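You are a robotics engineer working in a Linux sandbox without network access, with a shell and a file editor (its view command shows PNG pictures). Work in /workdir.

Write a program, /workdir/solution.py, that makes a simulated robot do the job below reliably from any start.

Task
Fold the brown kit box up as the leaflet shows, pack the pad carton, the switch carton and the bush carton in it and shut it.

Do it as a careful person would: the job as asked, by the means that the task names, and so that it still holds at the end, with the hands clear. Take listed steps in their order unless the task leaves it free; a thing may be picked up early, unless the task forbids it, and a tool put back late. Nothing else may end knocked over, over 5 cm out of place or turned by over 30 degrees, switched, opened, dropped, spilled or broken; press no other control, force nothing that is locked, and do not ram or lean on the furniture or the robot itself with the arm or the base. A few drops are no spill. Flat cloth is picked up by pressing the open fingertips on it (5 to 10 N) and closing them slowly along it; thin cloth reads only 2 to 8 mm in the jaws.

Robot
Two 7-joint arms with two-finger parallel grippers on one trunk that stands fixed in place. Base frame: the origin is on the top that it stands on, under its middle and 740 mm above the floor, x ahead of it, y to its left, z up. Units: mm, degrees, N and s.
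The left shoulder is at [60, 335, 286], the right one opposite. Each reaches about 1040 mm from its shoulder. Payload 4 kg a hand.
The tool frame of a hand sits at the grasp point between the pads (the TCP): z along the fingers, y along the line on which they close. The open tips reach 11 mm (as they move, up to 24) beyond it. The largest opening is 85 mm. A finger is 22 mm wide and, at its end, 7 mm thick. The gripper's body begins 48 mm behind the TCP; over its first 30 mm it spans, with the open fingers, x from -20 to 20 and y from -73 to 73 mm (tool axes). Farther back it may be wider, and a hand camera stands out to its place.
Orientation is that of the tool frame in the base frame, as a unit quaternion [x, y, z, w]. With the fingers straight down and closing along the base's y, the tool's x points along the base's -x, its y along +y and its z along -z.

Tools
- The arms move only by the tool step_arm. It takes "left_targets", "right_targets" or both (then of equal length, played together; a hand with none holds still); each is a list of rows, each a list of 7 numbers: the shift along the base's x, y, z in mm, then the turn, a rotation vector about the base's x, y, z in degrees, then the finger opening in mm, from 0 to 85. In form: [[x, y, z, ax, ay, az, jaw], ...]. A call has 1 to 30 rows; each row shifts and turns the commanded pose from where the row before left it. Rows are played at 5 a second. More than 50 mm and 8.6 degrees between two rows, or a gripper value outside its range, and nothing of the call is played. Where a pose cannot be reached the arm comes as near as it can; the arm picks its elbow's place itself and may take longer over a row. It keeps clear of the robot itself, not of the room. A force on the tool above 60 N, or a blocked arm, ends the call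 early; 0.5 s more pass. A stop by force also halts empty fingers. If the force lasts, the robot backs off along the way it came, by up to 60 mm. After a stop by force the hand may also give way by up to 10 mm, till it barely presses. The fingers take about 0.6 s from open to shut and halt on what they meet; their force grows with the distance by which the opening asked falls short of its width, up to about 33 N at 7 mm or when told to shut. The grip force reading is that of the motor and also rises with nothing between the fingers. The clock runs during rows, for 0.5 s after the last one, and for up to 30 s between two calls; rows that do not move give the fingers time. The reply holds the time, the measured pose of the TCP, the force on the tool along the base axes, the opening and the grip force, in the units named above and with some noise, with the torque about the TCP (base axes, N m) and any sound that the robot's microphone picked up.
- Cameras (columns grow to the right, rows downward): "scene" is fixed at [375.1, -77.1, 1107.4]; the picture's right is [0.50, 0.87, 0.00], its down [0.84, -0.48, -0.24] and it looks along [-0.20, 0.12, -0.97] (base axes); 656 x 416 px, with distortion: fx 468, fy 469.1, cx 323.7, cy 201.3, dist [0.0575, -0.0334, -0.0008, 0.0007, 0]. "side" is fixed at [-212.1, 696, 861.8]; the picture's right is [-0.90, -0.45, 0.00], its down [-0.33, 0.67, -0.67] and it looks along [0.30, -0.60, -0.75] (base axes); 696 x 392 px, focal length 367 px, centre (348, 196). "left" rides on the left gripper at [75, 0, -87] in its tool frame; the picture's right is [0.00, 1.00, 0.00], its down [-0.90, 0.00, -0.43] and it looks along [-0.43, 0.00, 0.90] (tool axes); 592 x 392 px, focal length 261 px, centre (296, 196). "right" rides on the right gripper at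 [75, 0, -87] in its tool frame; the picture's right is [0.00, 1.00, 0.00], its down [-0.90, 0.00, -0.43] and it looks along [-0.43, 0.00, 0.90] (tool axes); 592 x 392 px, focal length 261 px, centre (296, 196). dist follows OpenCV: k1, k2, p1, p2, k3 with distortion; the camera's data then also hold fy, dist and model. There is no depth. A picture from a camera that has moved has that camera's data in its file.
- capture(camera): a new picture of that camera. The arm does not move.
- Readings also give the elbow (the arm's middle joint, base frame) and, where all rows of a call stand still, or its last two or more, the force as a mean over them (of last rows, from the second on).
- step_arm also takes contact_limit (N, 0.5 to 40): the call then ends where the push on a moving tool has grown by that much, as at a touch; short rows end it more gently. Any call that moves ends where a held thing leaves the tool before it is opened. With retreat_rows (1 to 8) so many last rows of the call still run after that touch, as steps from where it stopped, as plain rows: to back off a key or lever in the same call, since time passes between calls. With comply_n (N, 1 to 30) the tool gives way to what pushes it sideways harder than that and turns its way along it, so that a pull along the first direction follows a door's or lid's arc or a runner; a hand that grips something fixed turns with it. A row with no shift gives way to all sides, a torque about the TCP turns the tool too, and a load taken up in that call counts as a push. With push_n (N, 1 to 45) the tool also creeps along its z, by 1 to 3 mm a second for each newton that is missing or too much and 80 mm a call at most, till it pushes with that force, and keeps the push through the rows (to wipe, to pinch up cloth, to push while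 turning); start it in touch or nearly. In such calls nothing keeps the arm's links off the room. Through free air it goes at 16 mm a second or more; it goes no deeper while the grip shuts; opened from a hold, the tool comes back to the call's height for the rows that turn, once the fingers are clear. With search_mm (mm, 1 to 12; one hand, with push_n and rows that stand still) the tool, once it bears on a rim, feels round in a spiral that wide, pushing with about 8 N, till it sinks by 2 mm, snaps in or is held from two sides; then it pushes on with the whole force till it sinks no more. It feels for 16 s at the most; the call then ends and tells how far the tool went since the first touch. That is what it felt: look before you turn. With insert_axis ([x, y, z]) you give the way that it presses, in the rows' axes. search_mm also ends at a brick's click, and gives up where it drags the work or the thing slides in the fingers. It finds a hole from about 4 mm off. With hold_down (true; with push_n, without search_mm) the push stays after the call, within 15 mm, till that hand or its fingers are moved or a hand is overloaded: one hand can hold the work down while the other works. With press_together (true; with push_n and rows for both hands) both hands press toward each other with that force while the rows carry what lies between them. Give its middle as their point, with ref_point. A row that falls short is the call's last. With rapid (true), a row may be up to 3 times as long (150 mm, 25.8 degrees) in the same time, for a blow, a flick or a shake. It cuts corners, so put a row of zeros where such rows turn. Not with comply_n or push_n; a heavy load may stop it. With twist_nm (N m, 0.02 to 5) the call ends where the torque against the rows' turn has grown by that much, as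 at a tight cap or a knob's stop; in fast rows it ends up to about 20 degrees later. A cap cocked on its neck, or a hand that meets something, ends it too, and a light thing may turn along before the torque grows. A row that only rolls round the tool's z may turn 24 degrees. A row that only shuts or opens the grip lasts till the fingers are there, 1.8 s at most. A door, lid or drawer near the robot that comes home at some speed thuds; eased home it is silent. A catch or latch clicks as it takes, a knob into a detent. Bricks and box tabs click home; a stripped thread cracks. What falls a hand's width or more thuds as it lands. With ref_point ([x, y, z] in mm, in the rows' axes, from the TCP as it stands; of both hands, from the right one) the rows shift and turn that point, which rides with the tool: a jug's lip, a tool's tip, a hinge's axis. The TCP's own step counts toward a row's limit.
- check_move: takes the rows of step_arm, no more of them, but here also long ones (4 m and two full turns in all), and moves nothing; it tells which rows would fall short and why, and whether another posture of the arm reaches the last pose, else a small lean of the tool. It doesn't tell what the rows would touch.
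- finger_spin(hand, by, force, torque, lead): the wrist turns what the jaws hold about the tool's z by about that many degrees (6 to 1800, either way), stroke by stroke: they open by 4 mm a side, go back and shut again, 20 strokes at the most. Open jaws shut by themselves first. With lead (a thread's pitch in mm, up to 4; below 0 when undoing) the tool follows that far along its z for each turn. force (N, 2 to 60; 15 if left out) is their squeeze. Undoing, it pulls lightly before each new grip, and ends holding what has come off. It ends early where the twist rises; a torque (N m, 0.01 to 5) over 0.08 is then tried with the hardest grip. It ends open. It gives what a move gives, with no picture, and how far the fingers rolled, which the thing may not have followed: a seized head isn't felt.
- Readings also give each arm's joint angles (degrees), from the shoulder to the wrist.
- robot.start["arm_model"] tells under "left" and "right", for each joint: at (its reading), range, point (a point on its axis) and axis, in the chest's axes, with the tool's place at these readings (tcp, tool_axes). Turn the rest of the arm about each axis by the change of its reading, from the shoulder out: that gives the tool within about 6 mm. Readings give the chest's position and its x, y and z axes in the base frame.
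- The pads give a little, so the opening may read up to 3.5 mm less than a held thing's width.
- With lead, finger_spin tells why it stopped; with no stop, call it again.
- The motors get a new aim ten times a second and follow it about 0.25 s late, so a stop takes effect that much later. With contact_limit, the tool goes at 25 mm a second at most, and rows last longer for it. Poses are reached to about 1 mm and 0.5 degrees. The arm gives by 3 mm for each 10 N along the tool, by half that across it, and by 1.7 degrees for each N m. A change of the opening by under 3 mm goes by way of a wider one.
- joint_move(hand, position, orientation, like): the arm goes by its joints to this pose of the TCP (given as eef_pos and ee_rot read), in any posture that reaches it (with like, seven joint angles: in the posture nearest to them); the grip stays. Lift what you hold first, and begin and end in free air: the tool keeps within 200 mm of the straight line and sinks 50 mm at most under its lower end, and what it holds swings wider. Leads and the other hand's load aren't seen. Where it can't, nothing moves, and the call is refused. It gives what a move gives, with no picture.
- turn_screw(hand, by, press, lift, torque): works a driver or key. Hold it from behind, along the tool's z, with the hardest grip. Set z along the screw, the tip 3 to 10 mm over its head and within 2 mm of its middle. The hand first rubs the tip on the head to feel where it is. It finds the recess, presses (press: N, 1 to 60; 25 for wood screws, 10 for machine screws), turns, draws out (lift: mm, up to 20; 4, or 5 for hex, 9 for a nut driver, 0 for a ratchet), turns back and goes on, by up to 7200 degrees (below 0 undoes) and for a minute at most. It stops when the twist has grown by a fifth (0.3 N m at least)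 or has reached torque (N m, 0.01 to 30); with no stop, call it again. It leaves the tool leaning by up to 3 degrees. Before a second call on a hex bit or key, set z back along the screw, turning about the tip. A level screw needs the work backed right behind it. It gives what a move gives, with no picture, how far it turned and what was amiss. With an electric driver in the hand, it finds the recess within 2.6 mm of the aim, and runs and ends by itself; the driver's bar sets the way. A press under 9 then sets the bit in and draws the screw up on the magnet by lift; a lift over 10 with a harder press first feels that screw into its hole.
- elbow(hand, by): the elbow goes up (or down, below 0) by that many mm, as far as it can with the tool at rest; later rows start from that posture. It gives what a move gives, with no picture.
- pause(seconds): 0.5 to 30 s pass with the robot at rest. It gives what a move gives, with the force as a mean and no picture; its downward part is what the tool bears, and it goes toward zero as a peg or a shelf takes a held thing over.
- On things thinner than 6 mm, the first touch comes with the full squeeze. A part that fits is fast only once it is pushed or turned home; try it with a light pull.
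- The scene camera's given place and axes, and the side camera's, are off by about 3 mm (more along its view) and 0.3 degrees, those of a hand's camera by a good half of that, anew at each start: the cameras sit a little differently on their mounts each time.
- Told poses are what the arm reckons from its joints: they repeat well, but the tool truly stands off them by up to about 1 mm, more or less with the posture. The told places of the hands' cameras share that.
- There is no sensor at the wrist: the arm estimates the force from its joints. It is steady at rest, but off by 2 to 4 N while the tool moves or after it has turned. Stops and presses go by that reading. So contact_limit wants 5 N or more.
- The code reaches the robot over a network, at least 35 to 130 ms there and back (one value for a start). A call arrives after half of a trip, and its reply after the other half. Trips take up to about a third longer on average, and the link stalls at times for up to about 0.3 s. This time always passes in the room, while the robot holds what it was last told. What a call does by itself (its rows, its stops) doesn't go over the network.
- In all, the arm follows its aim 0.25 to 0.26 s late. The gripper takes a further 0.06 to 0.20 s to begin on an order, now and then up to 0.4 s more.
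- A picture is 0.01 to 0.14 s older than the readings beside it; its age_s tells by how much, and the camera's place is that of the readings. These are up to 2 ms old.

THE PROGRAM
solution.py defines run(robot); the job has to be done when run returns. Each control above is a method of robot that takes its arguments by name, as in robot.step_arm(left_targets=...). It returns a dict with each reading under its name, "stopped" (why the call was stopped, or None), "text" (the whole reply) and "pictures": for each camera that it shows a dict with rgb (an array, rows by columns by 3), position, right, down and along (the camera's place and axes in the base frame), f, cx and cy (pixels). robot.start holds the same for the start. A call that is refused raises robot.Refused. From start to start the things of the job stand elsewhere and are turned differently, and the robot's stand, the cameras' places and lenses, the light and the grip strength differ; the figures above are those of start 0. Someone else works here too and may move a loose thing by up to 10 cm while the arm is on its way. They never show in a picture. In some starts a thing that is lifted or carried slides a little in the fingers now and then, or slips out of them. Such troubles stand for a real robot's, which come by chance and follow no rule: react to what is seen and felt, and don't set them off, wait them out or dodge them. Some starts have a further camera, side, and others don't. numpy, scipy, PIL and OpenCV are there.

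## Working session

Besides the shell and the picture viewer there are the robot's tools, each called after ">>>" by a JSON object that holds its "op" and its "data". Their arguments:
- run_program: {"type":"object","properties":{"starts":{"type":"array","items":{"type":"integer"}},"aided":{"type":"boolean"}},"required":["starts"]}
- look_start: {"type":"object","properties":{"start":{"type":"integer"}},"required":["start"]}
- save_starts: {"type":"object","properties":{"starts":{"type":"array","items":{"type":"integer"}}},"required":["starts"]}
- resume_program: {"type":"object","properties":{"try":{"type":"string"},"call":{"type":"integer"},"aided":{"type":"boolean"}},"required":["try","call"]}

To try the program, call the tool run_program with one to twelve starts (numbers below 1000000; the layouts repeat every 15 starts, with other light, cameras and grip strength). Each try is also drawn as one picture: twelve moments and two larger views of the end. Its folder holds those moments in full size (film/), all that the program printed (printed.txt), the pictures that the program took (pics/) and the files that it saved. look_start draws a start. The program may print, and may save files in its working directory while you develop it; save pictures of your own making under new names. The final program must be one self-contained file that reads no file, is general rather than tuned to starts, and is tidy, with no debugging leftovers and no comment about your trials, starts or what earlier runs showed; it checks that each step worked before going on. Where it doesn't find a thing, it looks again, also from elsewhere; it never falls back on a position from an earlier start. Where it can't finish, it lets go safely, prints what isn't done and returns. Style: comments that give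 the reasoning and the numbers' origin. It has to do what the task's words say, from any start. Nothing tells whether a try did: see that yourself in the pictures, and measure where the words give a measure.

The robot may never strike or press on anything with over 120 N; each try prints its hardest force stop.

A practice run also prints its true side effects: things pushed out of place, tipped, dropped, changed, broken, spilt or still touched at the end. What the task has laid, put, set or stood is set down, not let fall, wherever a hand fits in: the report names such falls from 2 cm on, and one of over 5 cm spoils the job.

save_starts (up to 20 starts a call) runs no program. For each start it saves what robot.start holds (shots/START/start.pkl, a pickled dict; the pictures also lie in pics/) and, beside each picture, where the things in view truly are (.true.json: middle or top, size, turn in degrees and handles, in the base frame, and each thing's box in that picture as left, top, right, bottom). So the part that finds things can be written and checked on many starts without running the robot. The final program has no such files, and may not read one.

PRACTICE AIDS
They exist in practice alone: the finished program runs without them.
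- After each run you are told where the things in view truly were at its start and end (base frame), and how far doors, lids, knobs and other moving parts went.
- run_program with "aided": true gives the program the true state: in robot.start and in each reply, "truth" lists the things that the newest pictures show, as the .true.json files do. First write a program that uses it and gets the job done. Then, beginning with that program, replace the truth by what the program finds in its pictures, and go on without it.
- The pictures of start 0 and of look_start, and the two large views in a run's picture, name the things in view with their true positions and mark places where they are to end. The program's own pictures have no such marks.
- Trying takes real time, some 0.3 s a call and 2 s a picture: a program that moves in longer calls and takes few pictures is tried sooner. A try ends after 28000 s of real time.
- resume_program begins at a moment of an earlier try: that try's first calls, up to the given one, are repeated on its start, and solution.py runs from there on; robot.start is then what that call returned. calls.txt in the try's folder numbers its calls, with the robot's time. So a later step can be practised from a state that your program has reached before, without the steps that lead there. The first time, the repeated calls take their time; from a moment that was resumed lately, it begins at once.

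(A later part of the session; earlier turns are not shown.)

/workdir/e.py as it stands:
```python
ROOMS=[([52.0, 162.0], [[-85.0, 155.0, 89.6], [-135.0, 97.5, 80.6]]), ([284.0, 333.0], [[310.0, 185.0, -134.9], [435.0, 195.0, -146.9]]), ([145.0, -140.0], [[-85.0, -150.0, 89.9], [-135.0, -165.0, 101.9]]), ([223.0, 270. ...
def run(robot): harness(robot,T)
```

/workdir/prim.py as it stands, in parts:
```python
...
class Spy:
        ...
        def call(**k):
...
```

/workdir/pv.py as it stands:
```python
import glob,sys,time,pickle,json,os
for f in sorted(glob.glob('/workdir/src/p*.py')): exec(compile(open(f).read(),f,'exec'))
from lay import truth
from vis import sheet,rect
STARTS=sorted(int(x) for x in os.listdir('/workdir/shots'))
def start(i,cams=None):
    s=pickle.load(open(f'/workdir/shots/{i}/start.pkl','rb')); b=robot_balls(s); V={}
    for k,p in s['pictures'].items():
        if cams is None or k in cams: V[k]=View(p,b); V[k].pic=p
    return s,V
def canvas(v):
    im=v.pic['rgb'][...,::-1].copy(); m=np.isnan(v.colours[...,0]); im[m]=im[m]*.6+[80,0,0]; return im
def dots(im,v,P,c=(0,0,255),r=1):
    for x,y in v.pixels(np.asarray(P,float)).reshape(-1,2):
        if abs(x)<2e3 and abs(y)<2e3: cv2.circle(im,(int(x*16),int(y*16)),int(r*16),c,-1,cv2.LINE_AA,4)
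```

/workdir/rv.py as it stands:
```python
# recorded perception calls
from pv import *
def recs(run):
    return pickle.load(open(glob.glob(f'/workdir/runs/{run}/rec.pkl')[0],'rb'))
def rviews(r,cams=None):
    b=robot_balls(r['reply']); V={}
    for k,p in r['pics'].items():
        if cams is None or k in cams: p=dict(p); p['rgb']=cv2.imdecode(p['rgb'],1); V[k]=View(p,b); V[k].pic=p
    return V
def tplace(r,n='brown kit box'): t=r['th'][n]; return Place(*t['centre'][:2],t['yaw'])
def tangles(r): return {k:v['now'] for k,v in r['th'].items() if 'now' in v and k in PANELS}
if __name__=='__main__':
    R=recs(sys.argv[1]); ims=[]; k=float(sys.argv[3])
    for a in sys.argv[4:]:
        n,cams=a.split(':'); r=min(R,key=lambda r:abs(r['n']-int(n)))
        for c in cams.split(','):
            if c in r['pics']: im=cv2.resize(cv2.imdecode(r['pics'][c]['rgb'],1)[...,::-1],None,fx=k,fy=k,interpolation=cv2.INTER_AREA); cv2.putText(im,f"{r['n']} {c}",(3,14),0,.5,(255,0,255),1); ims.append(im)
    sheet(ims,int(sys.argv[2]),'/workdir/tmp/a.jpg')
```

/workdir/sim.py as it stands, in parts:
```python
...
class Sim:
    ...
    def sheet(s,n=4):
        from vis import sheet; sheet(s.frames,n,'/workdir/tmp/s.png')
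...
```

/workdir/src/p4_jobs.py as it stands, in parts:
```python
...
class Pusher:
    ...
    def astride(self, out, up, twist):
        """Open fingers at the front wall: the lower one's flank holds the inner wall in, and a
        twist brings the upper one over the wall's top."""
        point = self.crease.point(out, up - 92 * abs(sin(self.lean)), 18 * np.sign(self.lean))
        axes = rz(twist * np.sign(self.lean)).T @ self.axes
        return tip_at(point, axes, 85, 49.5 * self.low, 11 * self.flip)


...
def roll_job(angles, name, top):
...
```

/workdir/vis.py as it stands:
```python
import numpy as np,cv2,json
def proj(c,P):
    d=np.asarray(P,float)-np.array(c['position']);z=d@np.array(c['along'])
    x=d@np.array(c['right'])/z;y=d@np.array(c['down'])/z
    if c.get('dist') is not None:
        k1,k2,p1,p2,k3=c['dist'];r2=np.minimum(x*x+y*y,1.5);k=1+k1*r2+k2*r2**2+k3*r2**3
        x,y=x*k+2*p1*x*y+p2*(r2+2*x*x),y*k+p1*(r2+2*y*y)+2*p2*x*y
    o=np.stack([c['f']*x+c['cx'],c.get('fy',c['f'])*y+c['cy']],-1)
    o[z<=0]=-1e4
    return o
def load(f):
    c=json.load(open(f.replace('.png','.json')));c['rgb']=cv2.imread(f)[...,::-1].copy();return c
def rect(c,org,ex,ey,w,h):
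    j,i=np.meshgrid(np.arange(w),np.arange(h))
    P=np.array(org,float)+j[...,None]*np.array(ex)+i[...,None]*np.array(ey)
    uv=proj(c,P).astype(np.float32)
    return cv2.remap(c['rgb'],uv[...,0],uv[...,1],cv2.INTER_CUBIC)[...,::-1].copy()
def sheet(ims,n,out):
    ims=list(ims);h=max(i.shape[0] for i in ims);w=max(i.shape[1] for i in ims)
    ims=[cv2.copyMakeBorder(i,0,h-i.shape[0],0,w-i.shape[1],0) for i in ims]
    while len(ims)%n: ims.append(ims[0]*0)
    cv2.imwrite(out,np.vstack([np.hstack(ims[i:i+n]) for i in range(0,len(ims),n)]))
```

>>> {"op": "run_program", "data": {"starts": [0,9,11], "aided": true}}

```text
start 0: the program ran to its end; ended at 589 s after 368 calls; force stops 1, the hardest at 66 N; side effects: kit box is still touched; picture: runs/036_start0/film.png
truly, at the start (base frame, mm): brown kit box middle [52.0, 162.0, 2.0], turned -4.0 degrees; pad carton middle [25.0, -186.0, 10.0], turned 47.0 degrees; brown kit box inside top [52.0, 163.0, 3.0], turned -4.0 degrees; switch carton middle [191.0, -61.0, 13.0], turned 117.0 degrees; bush carton middle [140.0, -169.0, 10.0], turned -41.0 degrees; brown kit box right side middle [175.0, 152.0, 2.0], turned to 0.0 degrees (shut 90.0, open 0.0); brown kit box right front ear middle [166.0, 40.0, 2.0], turned to -0.0 degrees (shut 90.0, open 0.0); brown kit box right back ear middle [183.0, 265.0, 2.0], turned to 0.0 degrees (shut 90.0, open 0.0)
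truly, at the end (base frame, mm): brown kit box middle [220.0, 224.0, 2.0], turned -5.0 degrees; pad carton middle [25.0, -186.0, 10.0], turned 47.0 degrees; brown kit box inside top [220.0, 226.0, 3.0], turned -5.0 degrees; switch carton middle [191.0, -61.0, 13.0], turned 117.0 degrees; bush carton middle [140.0, -169.0, 10.0], turned -41.0 degrees; brown kit box back wall middle [230.0, 337.0, 2.0], turned to 0.0 degrees (shut 90.0, open 0.0); brown kit box left back ear middle [118.0, 342.0, 28.0], turned to -30.2 degrees (shut 90.0, open 0.0); brown kit box inner wall middle [212.0, 131.0, 55.0], turned to 70.5 degrees (shut 90.0, open 0.0); brown kit box left side middle [124.0, 233.0, 28.0], turned to 89.1 degrees (shut 90.0, open 0.0); brown kit box left front ear middle [146.0, 146.0, 29.0], turned to 88.4 degrees (shut 90.0, open 0.0); brown kit box wall top middle [210.0, 105.0, 46.0], turned to 46.6 degrees (shut 90.0, open 0.0); brown kit box front wall middle [212.0, 121.0, 22.0], turned to 51.0 degrees (shut 90.0, open 0.0); brown kit box right front ear middle [281.0, 134.0, 29.0], turned to 86.5 degrees (shut 90.0, open 0.0); brown kit box right side middle [317.0, 216.0, 28.0], turned to 89.0 degrees (shut 90.0, open 0.0); brown kit box lid middle [239.0, 445.0, 2.0], turned to -0.0 degrees (shut 90.0, open 0.0); brown kit box left lid wing middle [127.0, 458.0, 2.0], turned to 0.0 degrees (shut 90.0, open 0.0)
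truly, parts that move: brown kit box right side turns from 90 (shut) to 0 (open) degrees: 0 at the start, 0 to 158 on the way, 89 at the end; brown kit box right front ear turns from 90 (shut) to 0 (open) degrees: -0 at the start, -69 to 122.3 on the way, 86.5 at the end; brown kit box right back ear turns from 90 (shut) to 0 (open) degrees: 0 at the start, -68.9 to 0.2 on the way, -36.4 at the end; brown kit box inner wall turns from 90 (shut) to 0 (open) degrees: -0 at the start, -0 to 123.5 on the way, 70.5 at the end; brown kit box wall top turns from 90 (shut) to 0 (open) degrees: -0 at the start, -0 to 86.9 on the way, 46.6 at the end; brown kit box front wall turns from 90 (shut) to 0 (open) degrees: -0 at the start, -0.1 to 92.3 on the way, 51 at the end; brown kit box left front ear turns from 90 (shut) to 0 (open) degrees: -0 at the start, -68.7 to 155.4 on the way, 88.4 at the end; brown kit box left side turns from 90 (shut) to 0 (open) degrees: 0 at the start, 0 to 158 on the way, 89.1 at the end
Trying again, as the left arm finds no free way.
Trying again, as the right hand was stopped.
Trying again, as the right hand was stopped.
Trying again, as the tabs haven't clicked home.

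start 9: the program ran to its end; ended at 486 s after 330 calls; force stops 0; side effects: kit box is still touched; picture: runs/036_start9/film.png
truly, at the start (base frame, mm): brown kit box middle [203.0, 127.0, 2.0], turned -9.0 degrees; pad carton middle [13.0, -109.0, 10.0], turned -87.0 degrees; brown kit box inside top [204.0, 129.0, 3.0], turned -9.0 degrees; switch carton middle [125.0, -213.0, 13.0], turned -52.0 degrees; bush carton middle [267.0, -141.0, 10.0], turned 166.0 degrees; brown kit box right back ear middle [343.0, 218.0, 2.0], turned to 0.0 degrees (shut 90.0, open 0.0); brown kit box right side middle [325.0, 107.0, 2.0], turned to -0.0 degrees (shut 90.0, open 0.0); brown kit box right lid wing middle [351.0, 331.0, 2.0], turned to 0.0 degrees (shut 90.0, open 0.0); brown kit box right front ear middle [307.0, -4.0, 2.0], turned to -0.0 degrees (shut 90.0, open 0.0); brown kit box back wall middle [222.0, 239.0, 2.0], turned to -0.0 degrees (shut 90.0, open 0.0); brown kit box lid middle [239.0, 345.0, 2.0], turned to 0.0 degrees (shut 90.0, open 0.0); brown kit box front wall middle [185.0, 15.0, 2.0], turned to -0.0 degrees (shut 90.0, open 0.0); brown kit box wall top middle [180.0, -14.0, 2.0], turned to -0.0 degrees (shut 90.0, open 0.0); brown kit box inner wall middle [176.0, -43.0, 2.0], turned to -0.0 degrees (shut 90.0, open 0.0); brown kit box lid flap middle [256.0, 448.0, 2.0], turned to 0.0 degrees (shut 90.0, open 0.0); brown kit box left back ear middle [100.0, 258.0, 2.0], turned to 0.0 degrees (shut 90.0, open 0.0)
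truly, at the end (base frame, mm): brown kit box middle [202.0, 194.0, 1.0], turned -16.0 degrees; pad carton middle [13.0, -109.0, 10.0], turned -87.0 degrees; brown kit box inside top [203.0, 196.0, 3.0], turned -16.0 degrees; switch carton middle [125.0, -213.0, 13.0], turned -52.0 degrees; bush carton middle [267.0, -141.0, 10.0], turned 166.0 degrees; brown kit box back wall middle [233.0, 303.0, 2.0], turned to 0.3 degrees (shut 90.0, open 0.0); brown kit box left side middle [109.0, 220.0, 28.0], turned to 89.8 degrees (shut 90.0, open 0.0); brown kit box left back ear middle [124.0, 329.0, 28.0], turned to -31.9 degrees (shut 90.0, open 0.0); brown kit box left front ear middle [114.0, 130.0, 28.0], turned to 84.6 degrees (shut 90.0, open 0.0); brown kit box inner wall middle [167.0, 69.0, 53.0], turned to 56.4 degrees (shut 90.0, open 0.0); brown kit box front wall middle [172.0, 87.0, 12.0], turned to 23.4 degrees (shut 90.0, open 0.0); brown kit box wall top middle [165.0, 62.0, 26.0], turned to 31.0 degrees (shut 90.0, open 0.0); brown kit box right front ear middle [249.0, 84.0, 33.0], turned to 69.3 degrees (shut 90.0, open 0.0); brown kit box right side middle [300.0, 167.0, 28.0], turned to 78.8 degrees (shut 90.0, open 0.0); brown kit box right back ear middle [345.0, 265.0, 24.0], turned to -35.9 degrees (shut 90.0, open 0.0); brown kit box lid middle [262.0, 407.0, 2.0], turned to -0.3 degrees (shut 90.0, open 0.0)
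truly, parts that move: brown kit box right back ear turns from 90 (shut) to 0 (open) degrees: 0 at the start, -68.7 to 0.1 on the way, -35.9 at the end; brown kit box right side turns from 90 (shut) to 0 (open) degrees: -0 at the start, -0 to 158 on the way, 78.8 at the end; brown kit box right lid wing turns from 90 (shut) to 0 (open) degrees: 0 at the start, 0 to 0 on the way, 0 at the end; brown kit box right front ear turns from 90 (shut) to 0 (open) degrees: -0 at the start, -68.8 to 144.8 on the way, 69.3 at the end; brown kit box back wall turns from 90 (shut) to 0 (open) degrees: -0 at the start, -0 to 8.5 on the way, 0.3 at the end; brown kit box lid turns from 90 (shut) to 0 (open) degrees: 0 at the start, -0.5 to 0 on the way, -0.3 at the end; brown kit box front wall turns from 90 (shut) to 0 (open) degrees: -0 at the start, -11.7 to 90.6 on the way, 23.4 at the end; brown kit box wall top turns from 90 (shut) to 0 (open) degrees: -0 at the start, -0 to 71.7 on the way, 31 at the end
Trying again, as the left front ear has sprung back to 4 degrees.
Trying again, as the left front ear has sprung back to 4 degrees.
Trying again, as the tabs haven't clicked home.
Trying again, as the tabs haven't clicked home.

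start 11: the program ran to its end; ended at 362 s after 283 calls; force stops 1, the hardest at 60 N; side effects: kit box is still touched; picture: runs/036_start11/film.png
truly, at the start (base frame, mm): brown kit box middle [314.0, 388.0, 2.0], turned 108.0 degrees; pad carton middle [601.0, 575.0, 10.0], turned 160.0 degrees; brown kit box inside top [312.0, 387.0, 3.0], turned 108.0 degrees; switch carton middle [396.0, 738.0, 13.0], turned -76.0 degrees; bush carton middle [430.0, 632.0, 10.0], turned -24.0 degrees; leaflet middle [502.0, 101.0, 133.0], turned -133.0 degrees; brown kit box right front ear middle [383.0, 540.0, 2.0], turned to -0.0 degrees (shut 90.0, open 0.0); brown kit box right side middle [276.0, 505.0, 2.0], turned to 0.0 degrees (shut 90.0, open 0.0); brown kit box front wall middle [422.0, 423.0, 2.0], turned to -0.0 degrees (shut 90.0, open 0.0); brown kit box wall top middle [450.0, 432.0, 2.0], turned to -0.0 degrees (shut 90.0, open 0.0); brown kit box inner wall middle [478.0, 441.0, 2.0], turned to -0.0 degrees (shut 90.0, open 0.0); brown kit box left side middle [352.0, 271.0, 2.0], turned to 0.0 degrees (shut 90.0, open 0.0); brown kit box left back ear middle [245.0, 236.0, 2.0], turned to 0.0 degrees (shut 90.0, open 0.0); brown kit box right back ear middle [169.0, 470.0, 2.0], turned to 0.0 degrees (shut 90.0, open 0.0); brown kit box left front ear middle [459.0, 306.0, 2.0], turned to -0.0 degrees (shut 90.0, open 0.0); brown kit box left lid wing middle [135.0, 211.0, 2.0], turned to 0.0 degrees (shut 90.0, open 0.0)
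truly, at the end (base frame, mm): brown kit box middle [328.0, 366.0, 1.0], turned 87.0 degrees; pad carton middle [601.0, 575.0, 10.0], turned 160.0 degrees; brown kit box inside top [326.0, 366.0, 3.0], turned 87.0 degrees; switch carton middle [396.0, 738.0, 13.0], turned -76.0 degrees; bush carton middle [430.0, 632.0, 10.0], turned -24.0 degrees; brown kit box left side middle [323.0, 270.0, 28.0], turned to 89.5 degrees (shut 90.0, open 0.0); brown kit box back wall middle [215.0, 372.0, 2.0], turned to 0.7 degrees (shut 90.0, open 0.0); brown kit box left back ear middle [216.0, 257.0, 28.0], turned to -37.1 degrees (shut 90.0, open 0.0); brown kit box left front ear middle [410.0, 295.0, 28.0], turned to 84.2 degrees (shut 90.0, open 0.0); brown kit box inner wall middle [462.0, 360.0, 47.0], turned to 58.3 degrees (shut 90.0, open 0.0); brown kit box front wall middle [440.0, 361.0, 9.0], turned to 16.7 degrees (shut 90.0, open 0.0); brown kit box right front ear middle [412.0, 427.0, 26.0], turned to 94.1 degrees (shut 90.0, open 0.0); brown kit box wall top middle [467.0, 359.0, 20.0], turned to 32.1 degrees (shut 90.0, open 0.0); brown kit box right side middle [332.0, 460.0, 28.0], turned to 94.8 degrees (shut 90.0, open 0.0); brown kit box right back ear middle [227.0, 483.0, 29.0], turned to -37.2 degrees (shut 90.0, open 0.0); brown kit box lid middle [107.0, 377.0, 2.0], turned to -0.8 degrees (shut 90.0, open 0.0)
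truly, parts that move: brown kit box right front ear turns from 90 (shut) to 0 (open) degrees: -0 at the start, -69.9 to 146.3 on the way, 94.1 at the end; brown kit box right side turns from 90 (shut) to 0 (open) degrees: 0 at the start, 0 to 158.4 on the way, 94.8 at the end; brown kit box front wall turns from 90 (shut) to 0 (open) degrees: -0 at the start, -0.1 to 90.6 on the way, 16.7 at the end; brown kit box wall top turns from 90 (shut) to 0 (open) degrees: -0 at the start, -0 to 70 on the way, 32.1 at the end; brown kit box inner wall turns from 90 (shut) to 0 (open) degrees: -0 at the start, -0 to 125.1 on the way, 58.3 at the end; brown kit box left side turns from 90 (shut) to 0 (open) degrees: 0 at the start, 0 to 158.4 on the way, 89.5 at the end; brown kit box left back ear turns from 90 (shut) to 0 (open) degrees: 0 at the start, -69.8 to 0.1 on the way, -37.1 at the end; brown kit box right back ear turns from 90 (shut) to 0 (open) degrees: 0 at the start, -69.9 to 0.1 on the way, -37.2 at the end
Trying again, as the tabs haven't clicked home.
Trying again, as the tabs haven't clicked home.
Trying again, as the tabs haven't clicked home.
Trying again, as the tabs haven't clicked home.
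```

```bash
cd /workdir; ./lg 3 | cut -c1-420
```

```text
== 036_start0

#17 t17 risi [52,162,-4] r4 h92 0.6
#18 RETRY the left arm finds no free way
#22 t21 risi [52,162,-4] l8 h59 0.5 | pre F[13,-7,-2] (box [-5,0,-1] ) -> risi=20 | top F[3,-7,7] -> risi=158 -> risi=91
#63 MOVE [47,162,-6] [173,559,24] HOPOFF [6,5,-3,0,6,8,-1] (box [1,-2,1] )
#148 t260 lesi [173,559,24] l19 h170 0.7 | pre F[-11,-3,-2] (box [8,4,-1] ) -> lesi=20 | top F[-1,-4,8] -> lesi=158 -> lesi=91
#185 MOVE [180,565,23] [217,333,360] (box [-5,-5,0] )
#208 t361 rifrea [217,333,0] r0 h44 1.0 | top F[3,-12,-1] -> risi=94 rifrea=94 (box [6,22,11] )
#233 MOVE [223,355,11] [223,267,361]
#255 t449 lefrea [222,268,1] r4 h44 0.6 | top F[0,0,-2] -> lesi=86 lefrea=148 -> lesi=92 lefrea=86
#280 t481 frwa [222,268,1] r6 h44 0.9 -> risi=92 rifrea=88 | pre F[0,-16,1] -> risi=88 rifrea=55 wato=3 inwa=15 | over F[-3,-13,30] -> risi=78 rifrea=122 lesi=89 frwa=92 lefrea=155 wato=22 inwa=68 {#307 row 12 (right hand):  passed its limit at 66 N (the reading }
#307 RETRY the right hand was stopped -> rifrea=85 frwa=74 lefrea=89 wato=12 inwa=62
#313 t518 frwa [223,270,1] r8 h44 0.9 (box [4,3,1] ) -> rifrea=76 frwa=48 wato=8 inwa=44 | over F[-3,-11,26] -> rifrea=92 frwa=91 lefrea=104 wato=11 inwa=85 {#331 row 13 (right hand): the arm was blocked; the commanded pos }
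#331 RETRY the right hand was stopped (box [-1,-11,-2] ) -> risi=82 rifrea=81 frwa=49 lefrea=89 wato=8 inwa=56
#337 t545 frwa [226,262,0] r8 h44 0.9 | over F[0,-1,7] -> rifrea=91 frwa=90 wato=16 inwa=99 | pull F[-6,31,21] -> wato=29 inwa=113 | press F[1,10,29] -> risi=88 wato=70 inwa=106 | press F[0,8,29] -> wato=85 inwa=80 | press F[2,8,28] -> wato=87 inwa=72
#368 RETRY the tabs haven't clicked home
FAILED enough

== 036_start11

#17 t16 lesi [314,388,108] r2 h179 1.0 | pre F[-17,3,4] (box [-2,2,-1] ) -> lesi=19 | top F[-9,7,11] -> lesi=158 -> lesi=91
#52 t58 risi [312,390,107] l9 h55 1.0 | pre F[18,-2,1] -> risi=21 | top F[6,1,12] -> risi=158 -> risi=91
#87 t98 rifrea [314,390,106] l6 h197 1.0 | top F[4,-2,0] -> rifrea=146 risi=87 -> rifrea=85 risi=92
#113 t138 lefrea [313,387,106] l7 h197 1.0 | top F[4,-1,0] -> lesi=84 lefrea=146 -> lesi=90 lefrea=84
#131 t166 frwa [313,388,106] l6 h55 0.9 (box [-2,-4,1] ) | pre F[2,-16,2] -> wato=2 inwa=15 | over F[4,1,4] -> rifrea=90 risi=88 frwa=90 wato=14 inwa=109 lesi=88 lefrea=90 | pull F[2,22,13] -> wato=58 inwa=122 | press F[6,1,37] -> wato=70 inwa=106 lesi=90 | press F[2,2,40] -> inwa=108 | press F[1,-4,16] -> wato=61 inwa=119 {#174 row 3 (right hand):  passed its limit at 60 N (the readings }
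#174 RETRY the tabs haven't clicked home (box [17,-12,-19] ) -> risi=91 frwa=52 wato=37 inwa=71
#180 t233 frwa [328,373,88] l8 h55 0.9 | over F[4,0,2] | pull F[1,14,28] -> rifrea=87 frwa=28 inwa=68 lefrea=86 | press F[-6,0,35] -> rifrea=84 frwa=1 wato=29 inwa=54 lefrea=84 | press F[-5,0,39] | press F[-4,0,37]
#211 RETRY the tabs haven't clicked home (box [-1,-4,0] ) -> rifrea=94 risi=94 frwa=15
#216 t276 frwa [327,370,88] l8 h55 0.9 | over F[1,0,1] -> frwa=25 wato=38 inwa=71 | pull F[1,17,25] | press F[-3,1,34] -> frwa=17 wato=34 inwa=62 | press F[-2,0,40] | press F[-1,1,40] -> inwa=57
#247 RETRY the tabs haven't clicked home (box [0,-5,-1] )
#252 t320 frwa [327,365,87] l8 h55 0.9 | over F[2,1,1] -> frwa=25 wato=38 inwa=71 | pull F[1,17,26] | press F[-3,0,36] -> frwa=17 wato=34 inwa=62 | press F[-4,2,40] | press F[-2,1,38] -> inwa=58
#283 RETRY the tabs haven't clicked home
FAILED enough

== 036_start9

#17 t17 risi [203,127,-9] l8 h57 1.0 | pre F[16,-3,-1] (box [-6,1,-2] ) -> risi=21 | top F[6,-4,7] -> risi=158 -> risi=91
#55 MOVE [197,128,-11] [224,167,339] HOPOFF [18,0,15,0,3,1,-1] (box [2,-4,0] )
#83 t131 lesi [225,168,-21] r16 h115 0.7 | pre F[-14,1,2] (box [2,-1,1] ) -> lesi=20 | top F[-3,3,7] -> lesi=157 -> lesi=90
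#119 t178 rifrea [227,167,-20] r2 h44 1.0 | top F[-1,2,-1] -> risi=87 rifrea=144 -> risi=92 rifrea=84
#147 t221 lefrea [226,167,-20] r11 h119 0.5 | top F[3,-4,-2] -> lesi=135 lefrea=-4 (box [18,9,6] ) -> lesi=90 lefrea=4
#174 RETRY the left front ear has sprung back to 4 degrees
#179 t259 lefrea [244,177,-14] r11 h119 0.5 | top F[-15,-33,6] -> bawa=3 frwa=-11 wato=8 lesi=110 lefrea=31 TILT 3 (box [29,17,11] ) -> bawa=0 frwa=-0 wato=1 lesi=90 lefrea=4
#201 RETRY the left front ear has sprung back to 4 degrees
#206 t286 lefrea [272,194,-3] r2 h44 1.0 | top F[1,0,-2] -> lesi=86 lefrea=146 -> lesi=90 lefrea=85
#228 t314 frwa [272,194,-3] r2 h181 0.7 | pre F[2,-19,1] -> wato=6 inwa=14 | over F[2,-4,-1] -> risi=87 rifrea=90 frwa=90 wato=22 inwa=100 lesi=88 lefrea=90 | pull F[5,14,8] -> wato=57 inwa=122 | press F[1,3,27] -> risi=89 wato=72 inwa=102 | press F[-1,-1,32] -> inwa=106 | press F[-4,1,9] -> wato=61 inwa=118
#274 RETRY the tabs haven't clicked home (box [14,7,18] ) -> rifrea=87 frwa=52 wato=37 inwa=71 lesi=90 lefrea=87
#279 MOVE [286,202,15] [205,195,345]
#296 t430 frwa [204,195,-15] r8 h44 0.8 | over F[-3,2,1] | pull F[-4,18,16] -> rifrea=84 frwa=24 lefrea=85 | press F[0,5,7] -> risi=79 rifrea=69 frwa=9 wato=32 inwa=58 | press F[0,3,29] -> frwa=15 | press F[1,5,11] -> frwa=8
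#330 RETRY the tabs haven't clicked home
FAILED enough
```

```bash
cd /workdir && sed -n '/^def exp/,$p' runs/030*/solution.py; grep -n -A6 "^def spot" runs/030*/solution.py | head -12; cat runs/030*/log.txt | cut -c1-150; ls runs/036_start0/pics | sed -n '/^22[0-9]/p' | grep png | tr '\n' ' '; ls runs/036_start9/pics | grep -E '^(16|19)[0-9].*png' | tr '\n' ' '
```

```text
def exp(d):
    d.init(19,keep=True); w='left'; P=Roller(0,-28,-1); A=P.at(0,0,-1,5).R; s=-np.sign(A[2,1]); k=np.sign(A[0,1])*s
    def at(u,y,z,jaw,yaw): return tip_at((u,y,z),rz(k*yaw)@A,jaw,s*(jaw/2+7),11)
    for p in [at(-15,-70,30,0,0),at(-15,-80,24,0,0),at(-15,-87,16,0,0),at(-15,-90,9,0,0),at(-15,-88,23,0,0),at(-15,-88,23,85,0),at(-15,-88,23,85,15)]+[at(-15,-88,z,85,15) for z in(11,5,-1)]:
        d.go(w,[p],'tuck',w,mm=6,jaw=10)
    d.go(w,[at(-15,-84,24,85,12),at(-15,-60,30,85,0),at(-15,-60,90,85,0)],'up',w+' side')
    -> inner=130 top=16 front=90 fearL=90 sideR=88 fearR=90 bearR=-31 sideL=88 bearL=-30 box 258 367 1 109.0 0
tuck t248 l err [1.4, 2.7, -1.6] F [1, 7, 3] w 0.0 /0
    -> inner=134 box 258 367 1 109.0 0
tuck t249 l err [1.7, 4.3, 1.7] F [0, 12, 10] w 0.0 /0
    -> inner=131 top=31 box 261 368 1 110.0 0
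tuck t250 l err [1.6, 4.5, 1.0] F [2, 12, 6] w 0.0 /0
    -> inner=124 top=54 front=91 box 262 368 1 110.0 0
tuck t252 l err [1.8, 5.3, 0.9] F [2, 14, 6] w 0.0 /0
    -> inner=122 top=58 box 263 369 1 110.0 0
tuck t253 l err [1.0, 2.4, -3.5] F [0, 8, 0] w 0.0 /0
    ->  box 263 369 2 111.0 0
tuck t256 l err [-0.6, 1.9, -3.0] F [-3, 5, -1] w 85.2 /85
    -> inner=121 box 264 370 2 111.0 0
tuck t257 l err [-0.0, 2.8, -2.4] F [0, 5, -2] w 85.2 /85
    ->  box 264 370 2 111.0 0
tuck t258 l err [-0.1, 2.6, 4.6] F [-3, 7, 18] w 86.0 /85
    -> top=59 box 264 370 1 111.0 0
tuck t259 l err [-0.2, 2.7, 7.4] F [-2, 8, 26] w 86.0 /85 heard: click, click
    -> inner=100 top=81 front=90 box 264 370 1 111.0 0
tuck t261 l err [0.1, 2.6, 11.6] F [-5, 8, 36] w 86.5 /85
    -> inner=90 top=91 box 264 370 1 111.0 0
up t264 l err [0.6, 0.1, -0.7] F [1, -1, -1] w 85.2 /85
    -> top=89 box 264 370 1 111.0 0
220_right.png 221_scene.png 222_side.png 228_left.png 229_right.png 163_left.png 164_right.png 165_scene.png 166_side.png 191_left.png 192_right.png 193_scene.png 194_side.png 196_left.png 197_right.png 198_scene.png 199_side.png 
```

```bash
cd /workdir && python3 - <<'EOF'
from rv import *
j=roll_job({},'front wall',90)
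for k in (2,6,8):
    w=j.ways[k]; p=w.astride(0,60,12); print(k,w.lean,w.flip,[(p.p+p.R@[x,y,11]).round().tolist() for y in(42.5*w.low,-42.5*w.low) for x in(-11,11)])
def im(f,k=.8):
    i=cv2.resize(cv2.imread('runs/'+f+'.png'),None,fx=k,fy=k,interpolation=cv2.INTER_AREA); cv2.putText(i,f,(3,14),0,.5,(255,0,255),1); return i
print([f[-12:] for f in sorted(glob.glob('runs/036_start11/pics/1[567]*.png'))][8:22])
fs=sorted(glob.glob('runs/036_start11/pics/1[567]*.png'))
sheet([im(f) for f in('036_start0/pics/220_right','036_start0/pics/222_side')]+[im(f[5:-4]) for f in sorted(glob.glob('runs/036_start0/pics/2[23]*.png'))[:0]],2,'tmp/a.jpg')
EOF
sed -n '215,232p' runs/036_start0/calls.txt | tr '\n' ' '; ls runs/036_start0/pics | grep png | wc -l; grep -c capture runs/036_start0/calls.txt
```

```text
2 27 1 [[-7.0, -66.0, 21.0], [-12.0, -88.0, 23.0], [67.0, -79.0, 60.0], [63.0, -101.0, 61.0]]
6 -27 1 [[7.0, -66.0, 21.0], [12.0, -88.0, 23.0], [-67.0, -79.0, 60.0], [-63.0, -101.0, 61.0]]
8 -27 1 [[7.0, -66.0, 21.0], [12.0, -88.0, 23.0], [-67.0, -79.0, 60.0], [-63.0, -101.0, 61.0]]
['169_side.png', '175_left.png', '76_right.png', '77_scene.png', '178_side.png']
215 374.0 s capture 216 374.2 s capture 217 375.8 s step_arm 218 377.0 s step_arm 219 380.0 s joint_move 220 380.1 s capture 221 380.3 s capture 222 380.5 s capture 223 380.7 s capture 224 382.2 s step_arm 225 385.3 s step_arm 226 390.4 s pause 227 390.6 s capture 228 394.9 s step_arm 229 396.1 s step_arm 230 396.2 s capture 231 396.4 s capture 232 396.6 s capture 183
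179
```

```bash
cd /workdir && cat > cp <<'EOF'
#!/usr/bin/env python3
# cp cols scale run:call[,call..] ... -> tmp/a.jpg (the first capture at or after each call)
import sys,glob,os
from vis import *
ims=[];k=float(sys.argv[2])
for a in sys.argv[3:]:
    run,ns=a.split(':'); d=glob.glob('/workdir/runs/'+run)[0]
    fs=sorted([f for f in glob.glob(d+'/pics/*.png')],key=lambda f:int(os.path.basename(f).split('_')[0]))
    cs=[int(l.split()[0]) for l in open(d+'/calls.txt') if 'capture' in l and l[0].isdigit()]
    m=dict(zip(cs[::-1],fs[::-1]))
    for n in map(int,ns.split(',')):
        n=min(c for c in m if c>=n); f=m[n]; im=cv2.resize(cv2.imread(f),None,fx=k,fy=k,interpolation=cv2.INTER_CUBIC if k>1 else cv2.INTER_AREA)
        cv2.putText(im,'%d %s'%(n,f.split('_')[-1][:-4]),(3,14),0,.5,(255,0,255),1); ims.append(im)
sheet(ims,int(sys.argv[1]),'/workdir/tmp/a.jpg')
EOF
chmod +x cp; sed -n '155,175p' runs/036_start11/calls.txt | cut -d' ' -f1,4 | tr '\n' ' '; ./cp 3 0.9 036_start0:221,227 036_start9:166 036_start11:161,165,168,171
```

```text
155 capture 156 capture 157 capture 158 step_arm 159 step_arm 160 capture 161 step_arm 162 capture 163 step_arm 164 step_arm 165 step_arm 166 capture 167 step_arm 168 step_arm 169 capture 170 step_arm 171 step_arm 172 capture 173 step_arm 174 step_arm 175 step_arm 
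```

View /workdir/tmp/a.jpg

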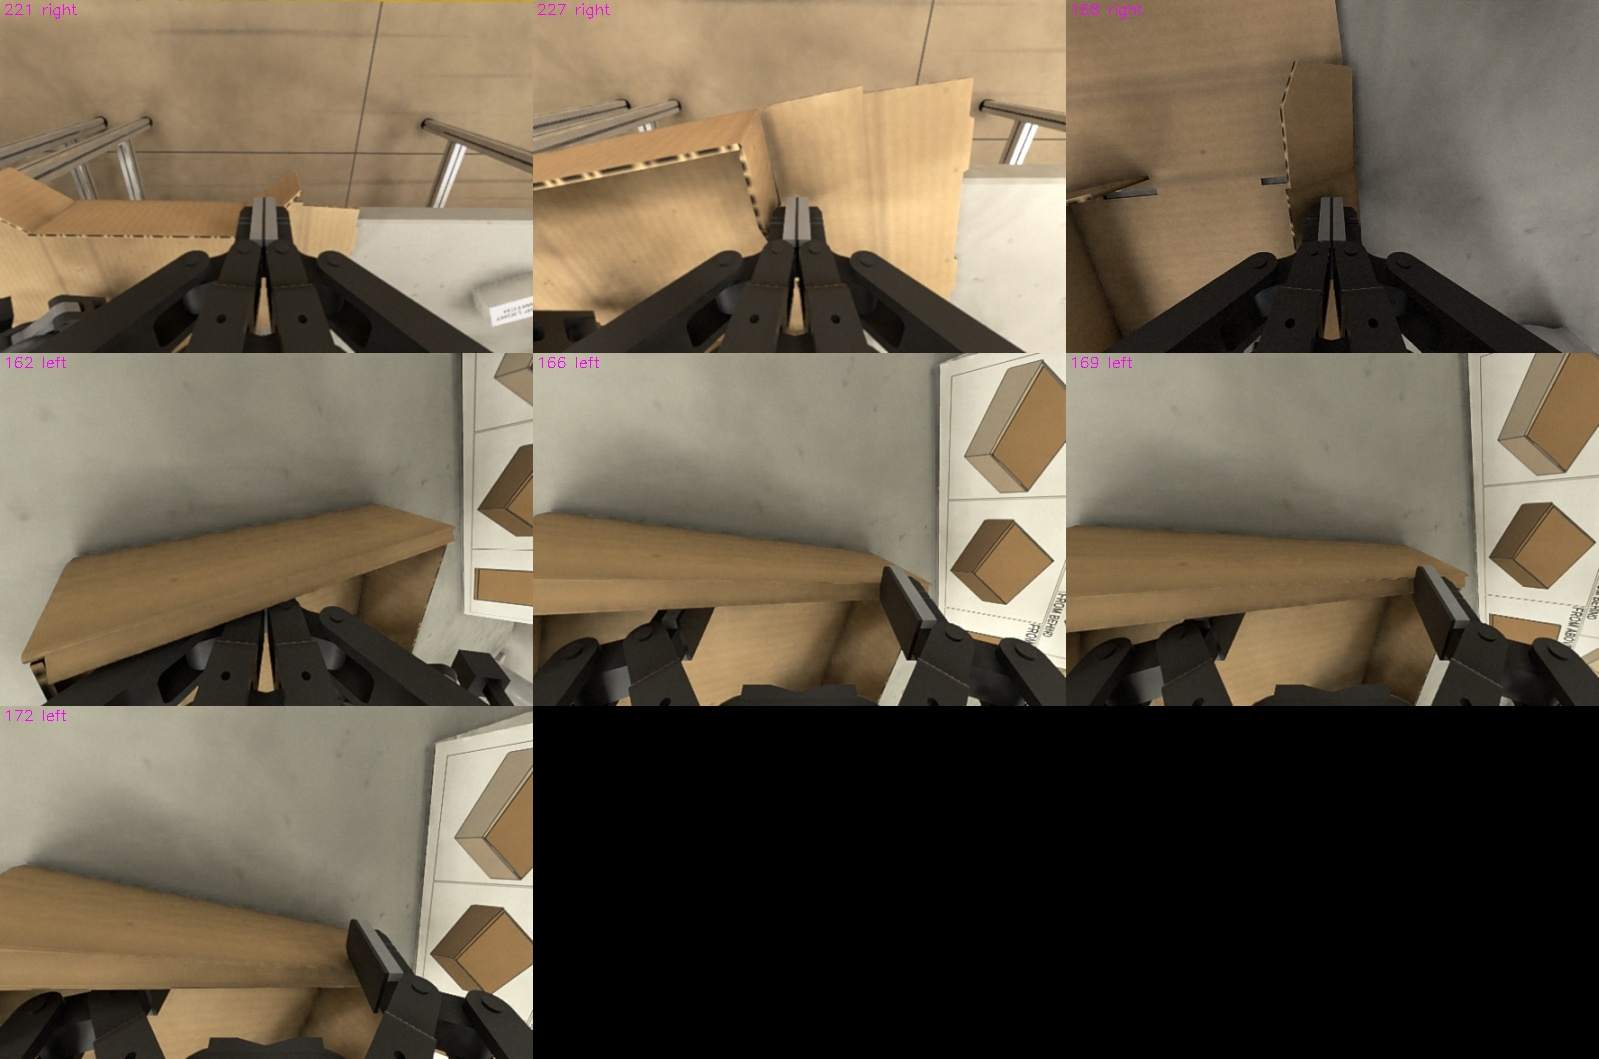

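```bash
cd /workdir && ls && wc -l src/*.py prim.py e.py mock.py
```

```text
build
cp
e.py
f
kin.py
l2
lay.py
lg
maps.py
mm
mock.py
pics
prim.py
pv.py
runs
rv.py
sh
shots
sim.py
solution.py
src
start0
t1.py
t2.py
t3.py
tmp
vis.py
   156 src/p1_geometry.py
   375 src/p2_arm.py
    91 src/p3_box.py
   244 src/p4_jobs.py
   221 src/p4b_plan.py
   249 src/p5_sight.py
    95 src/p5b_eyes.py
   454 src/p6_work.py
    81 prim.py
     2 e.py
    55 mock.py
  2023 total
```

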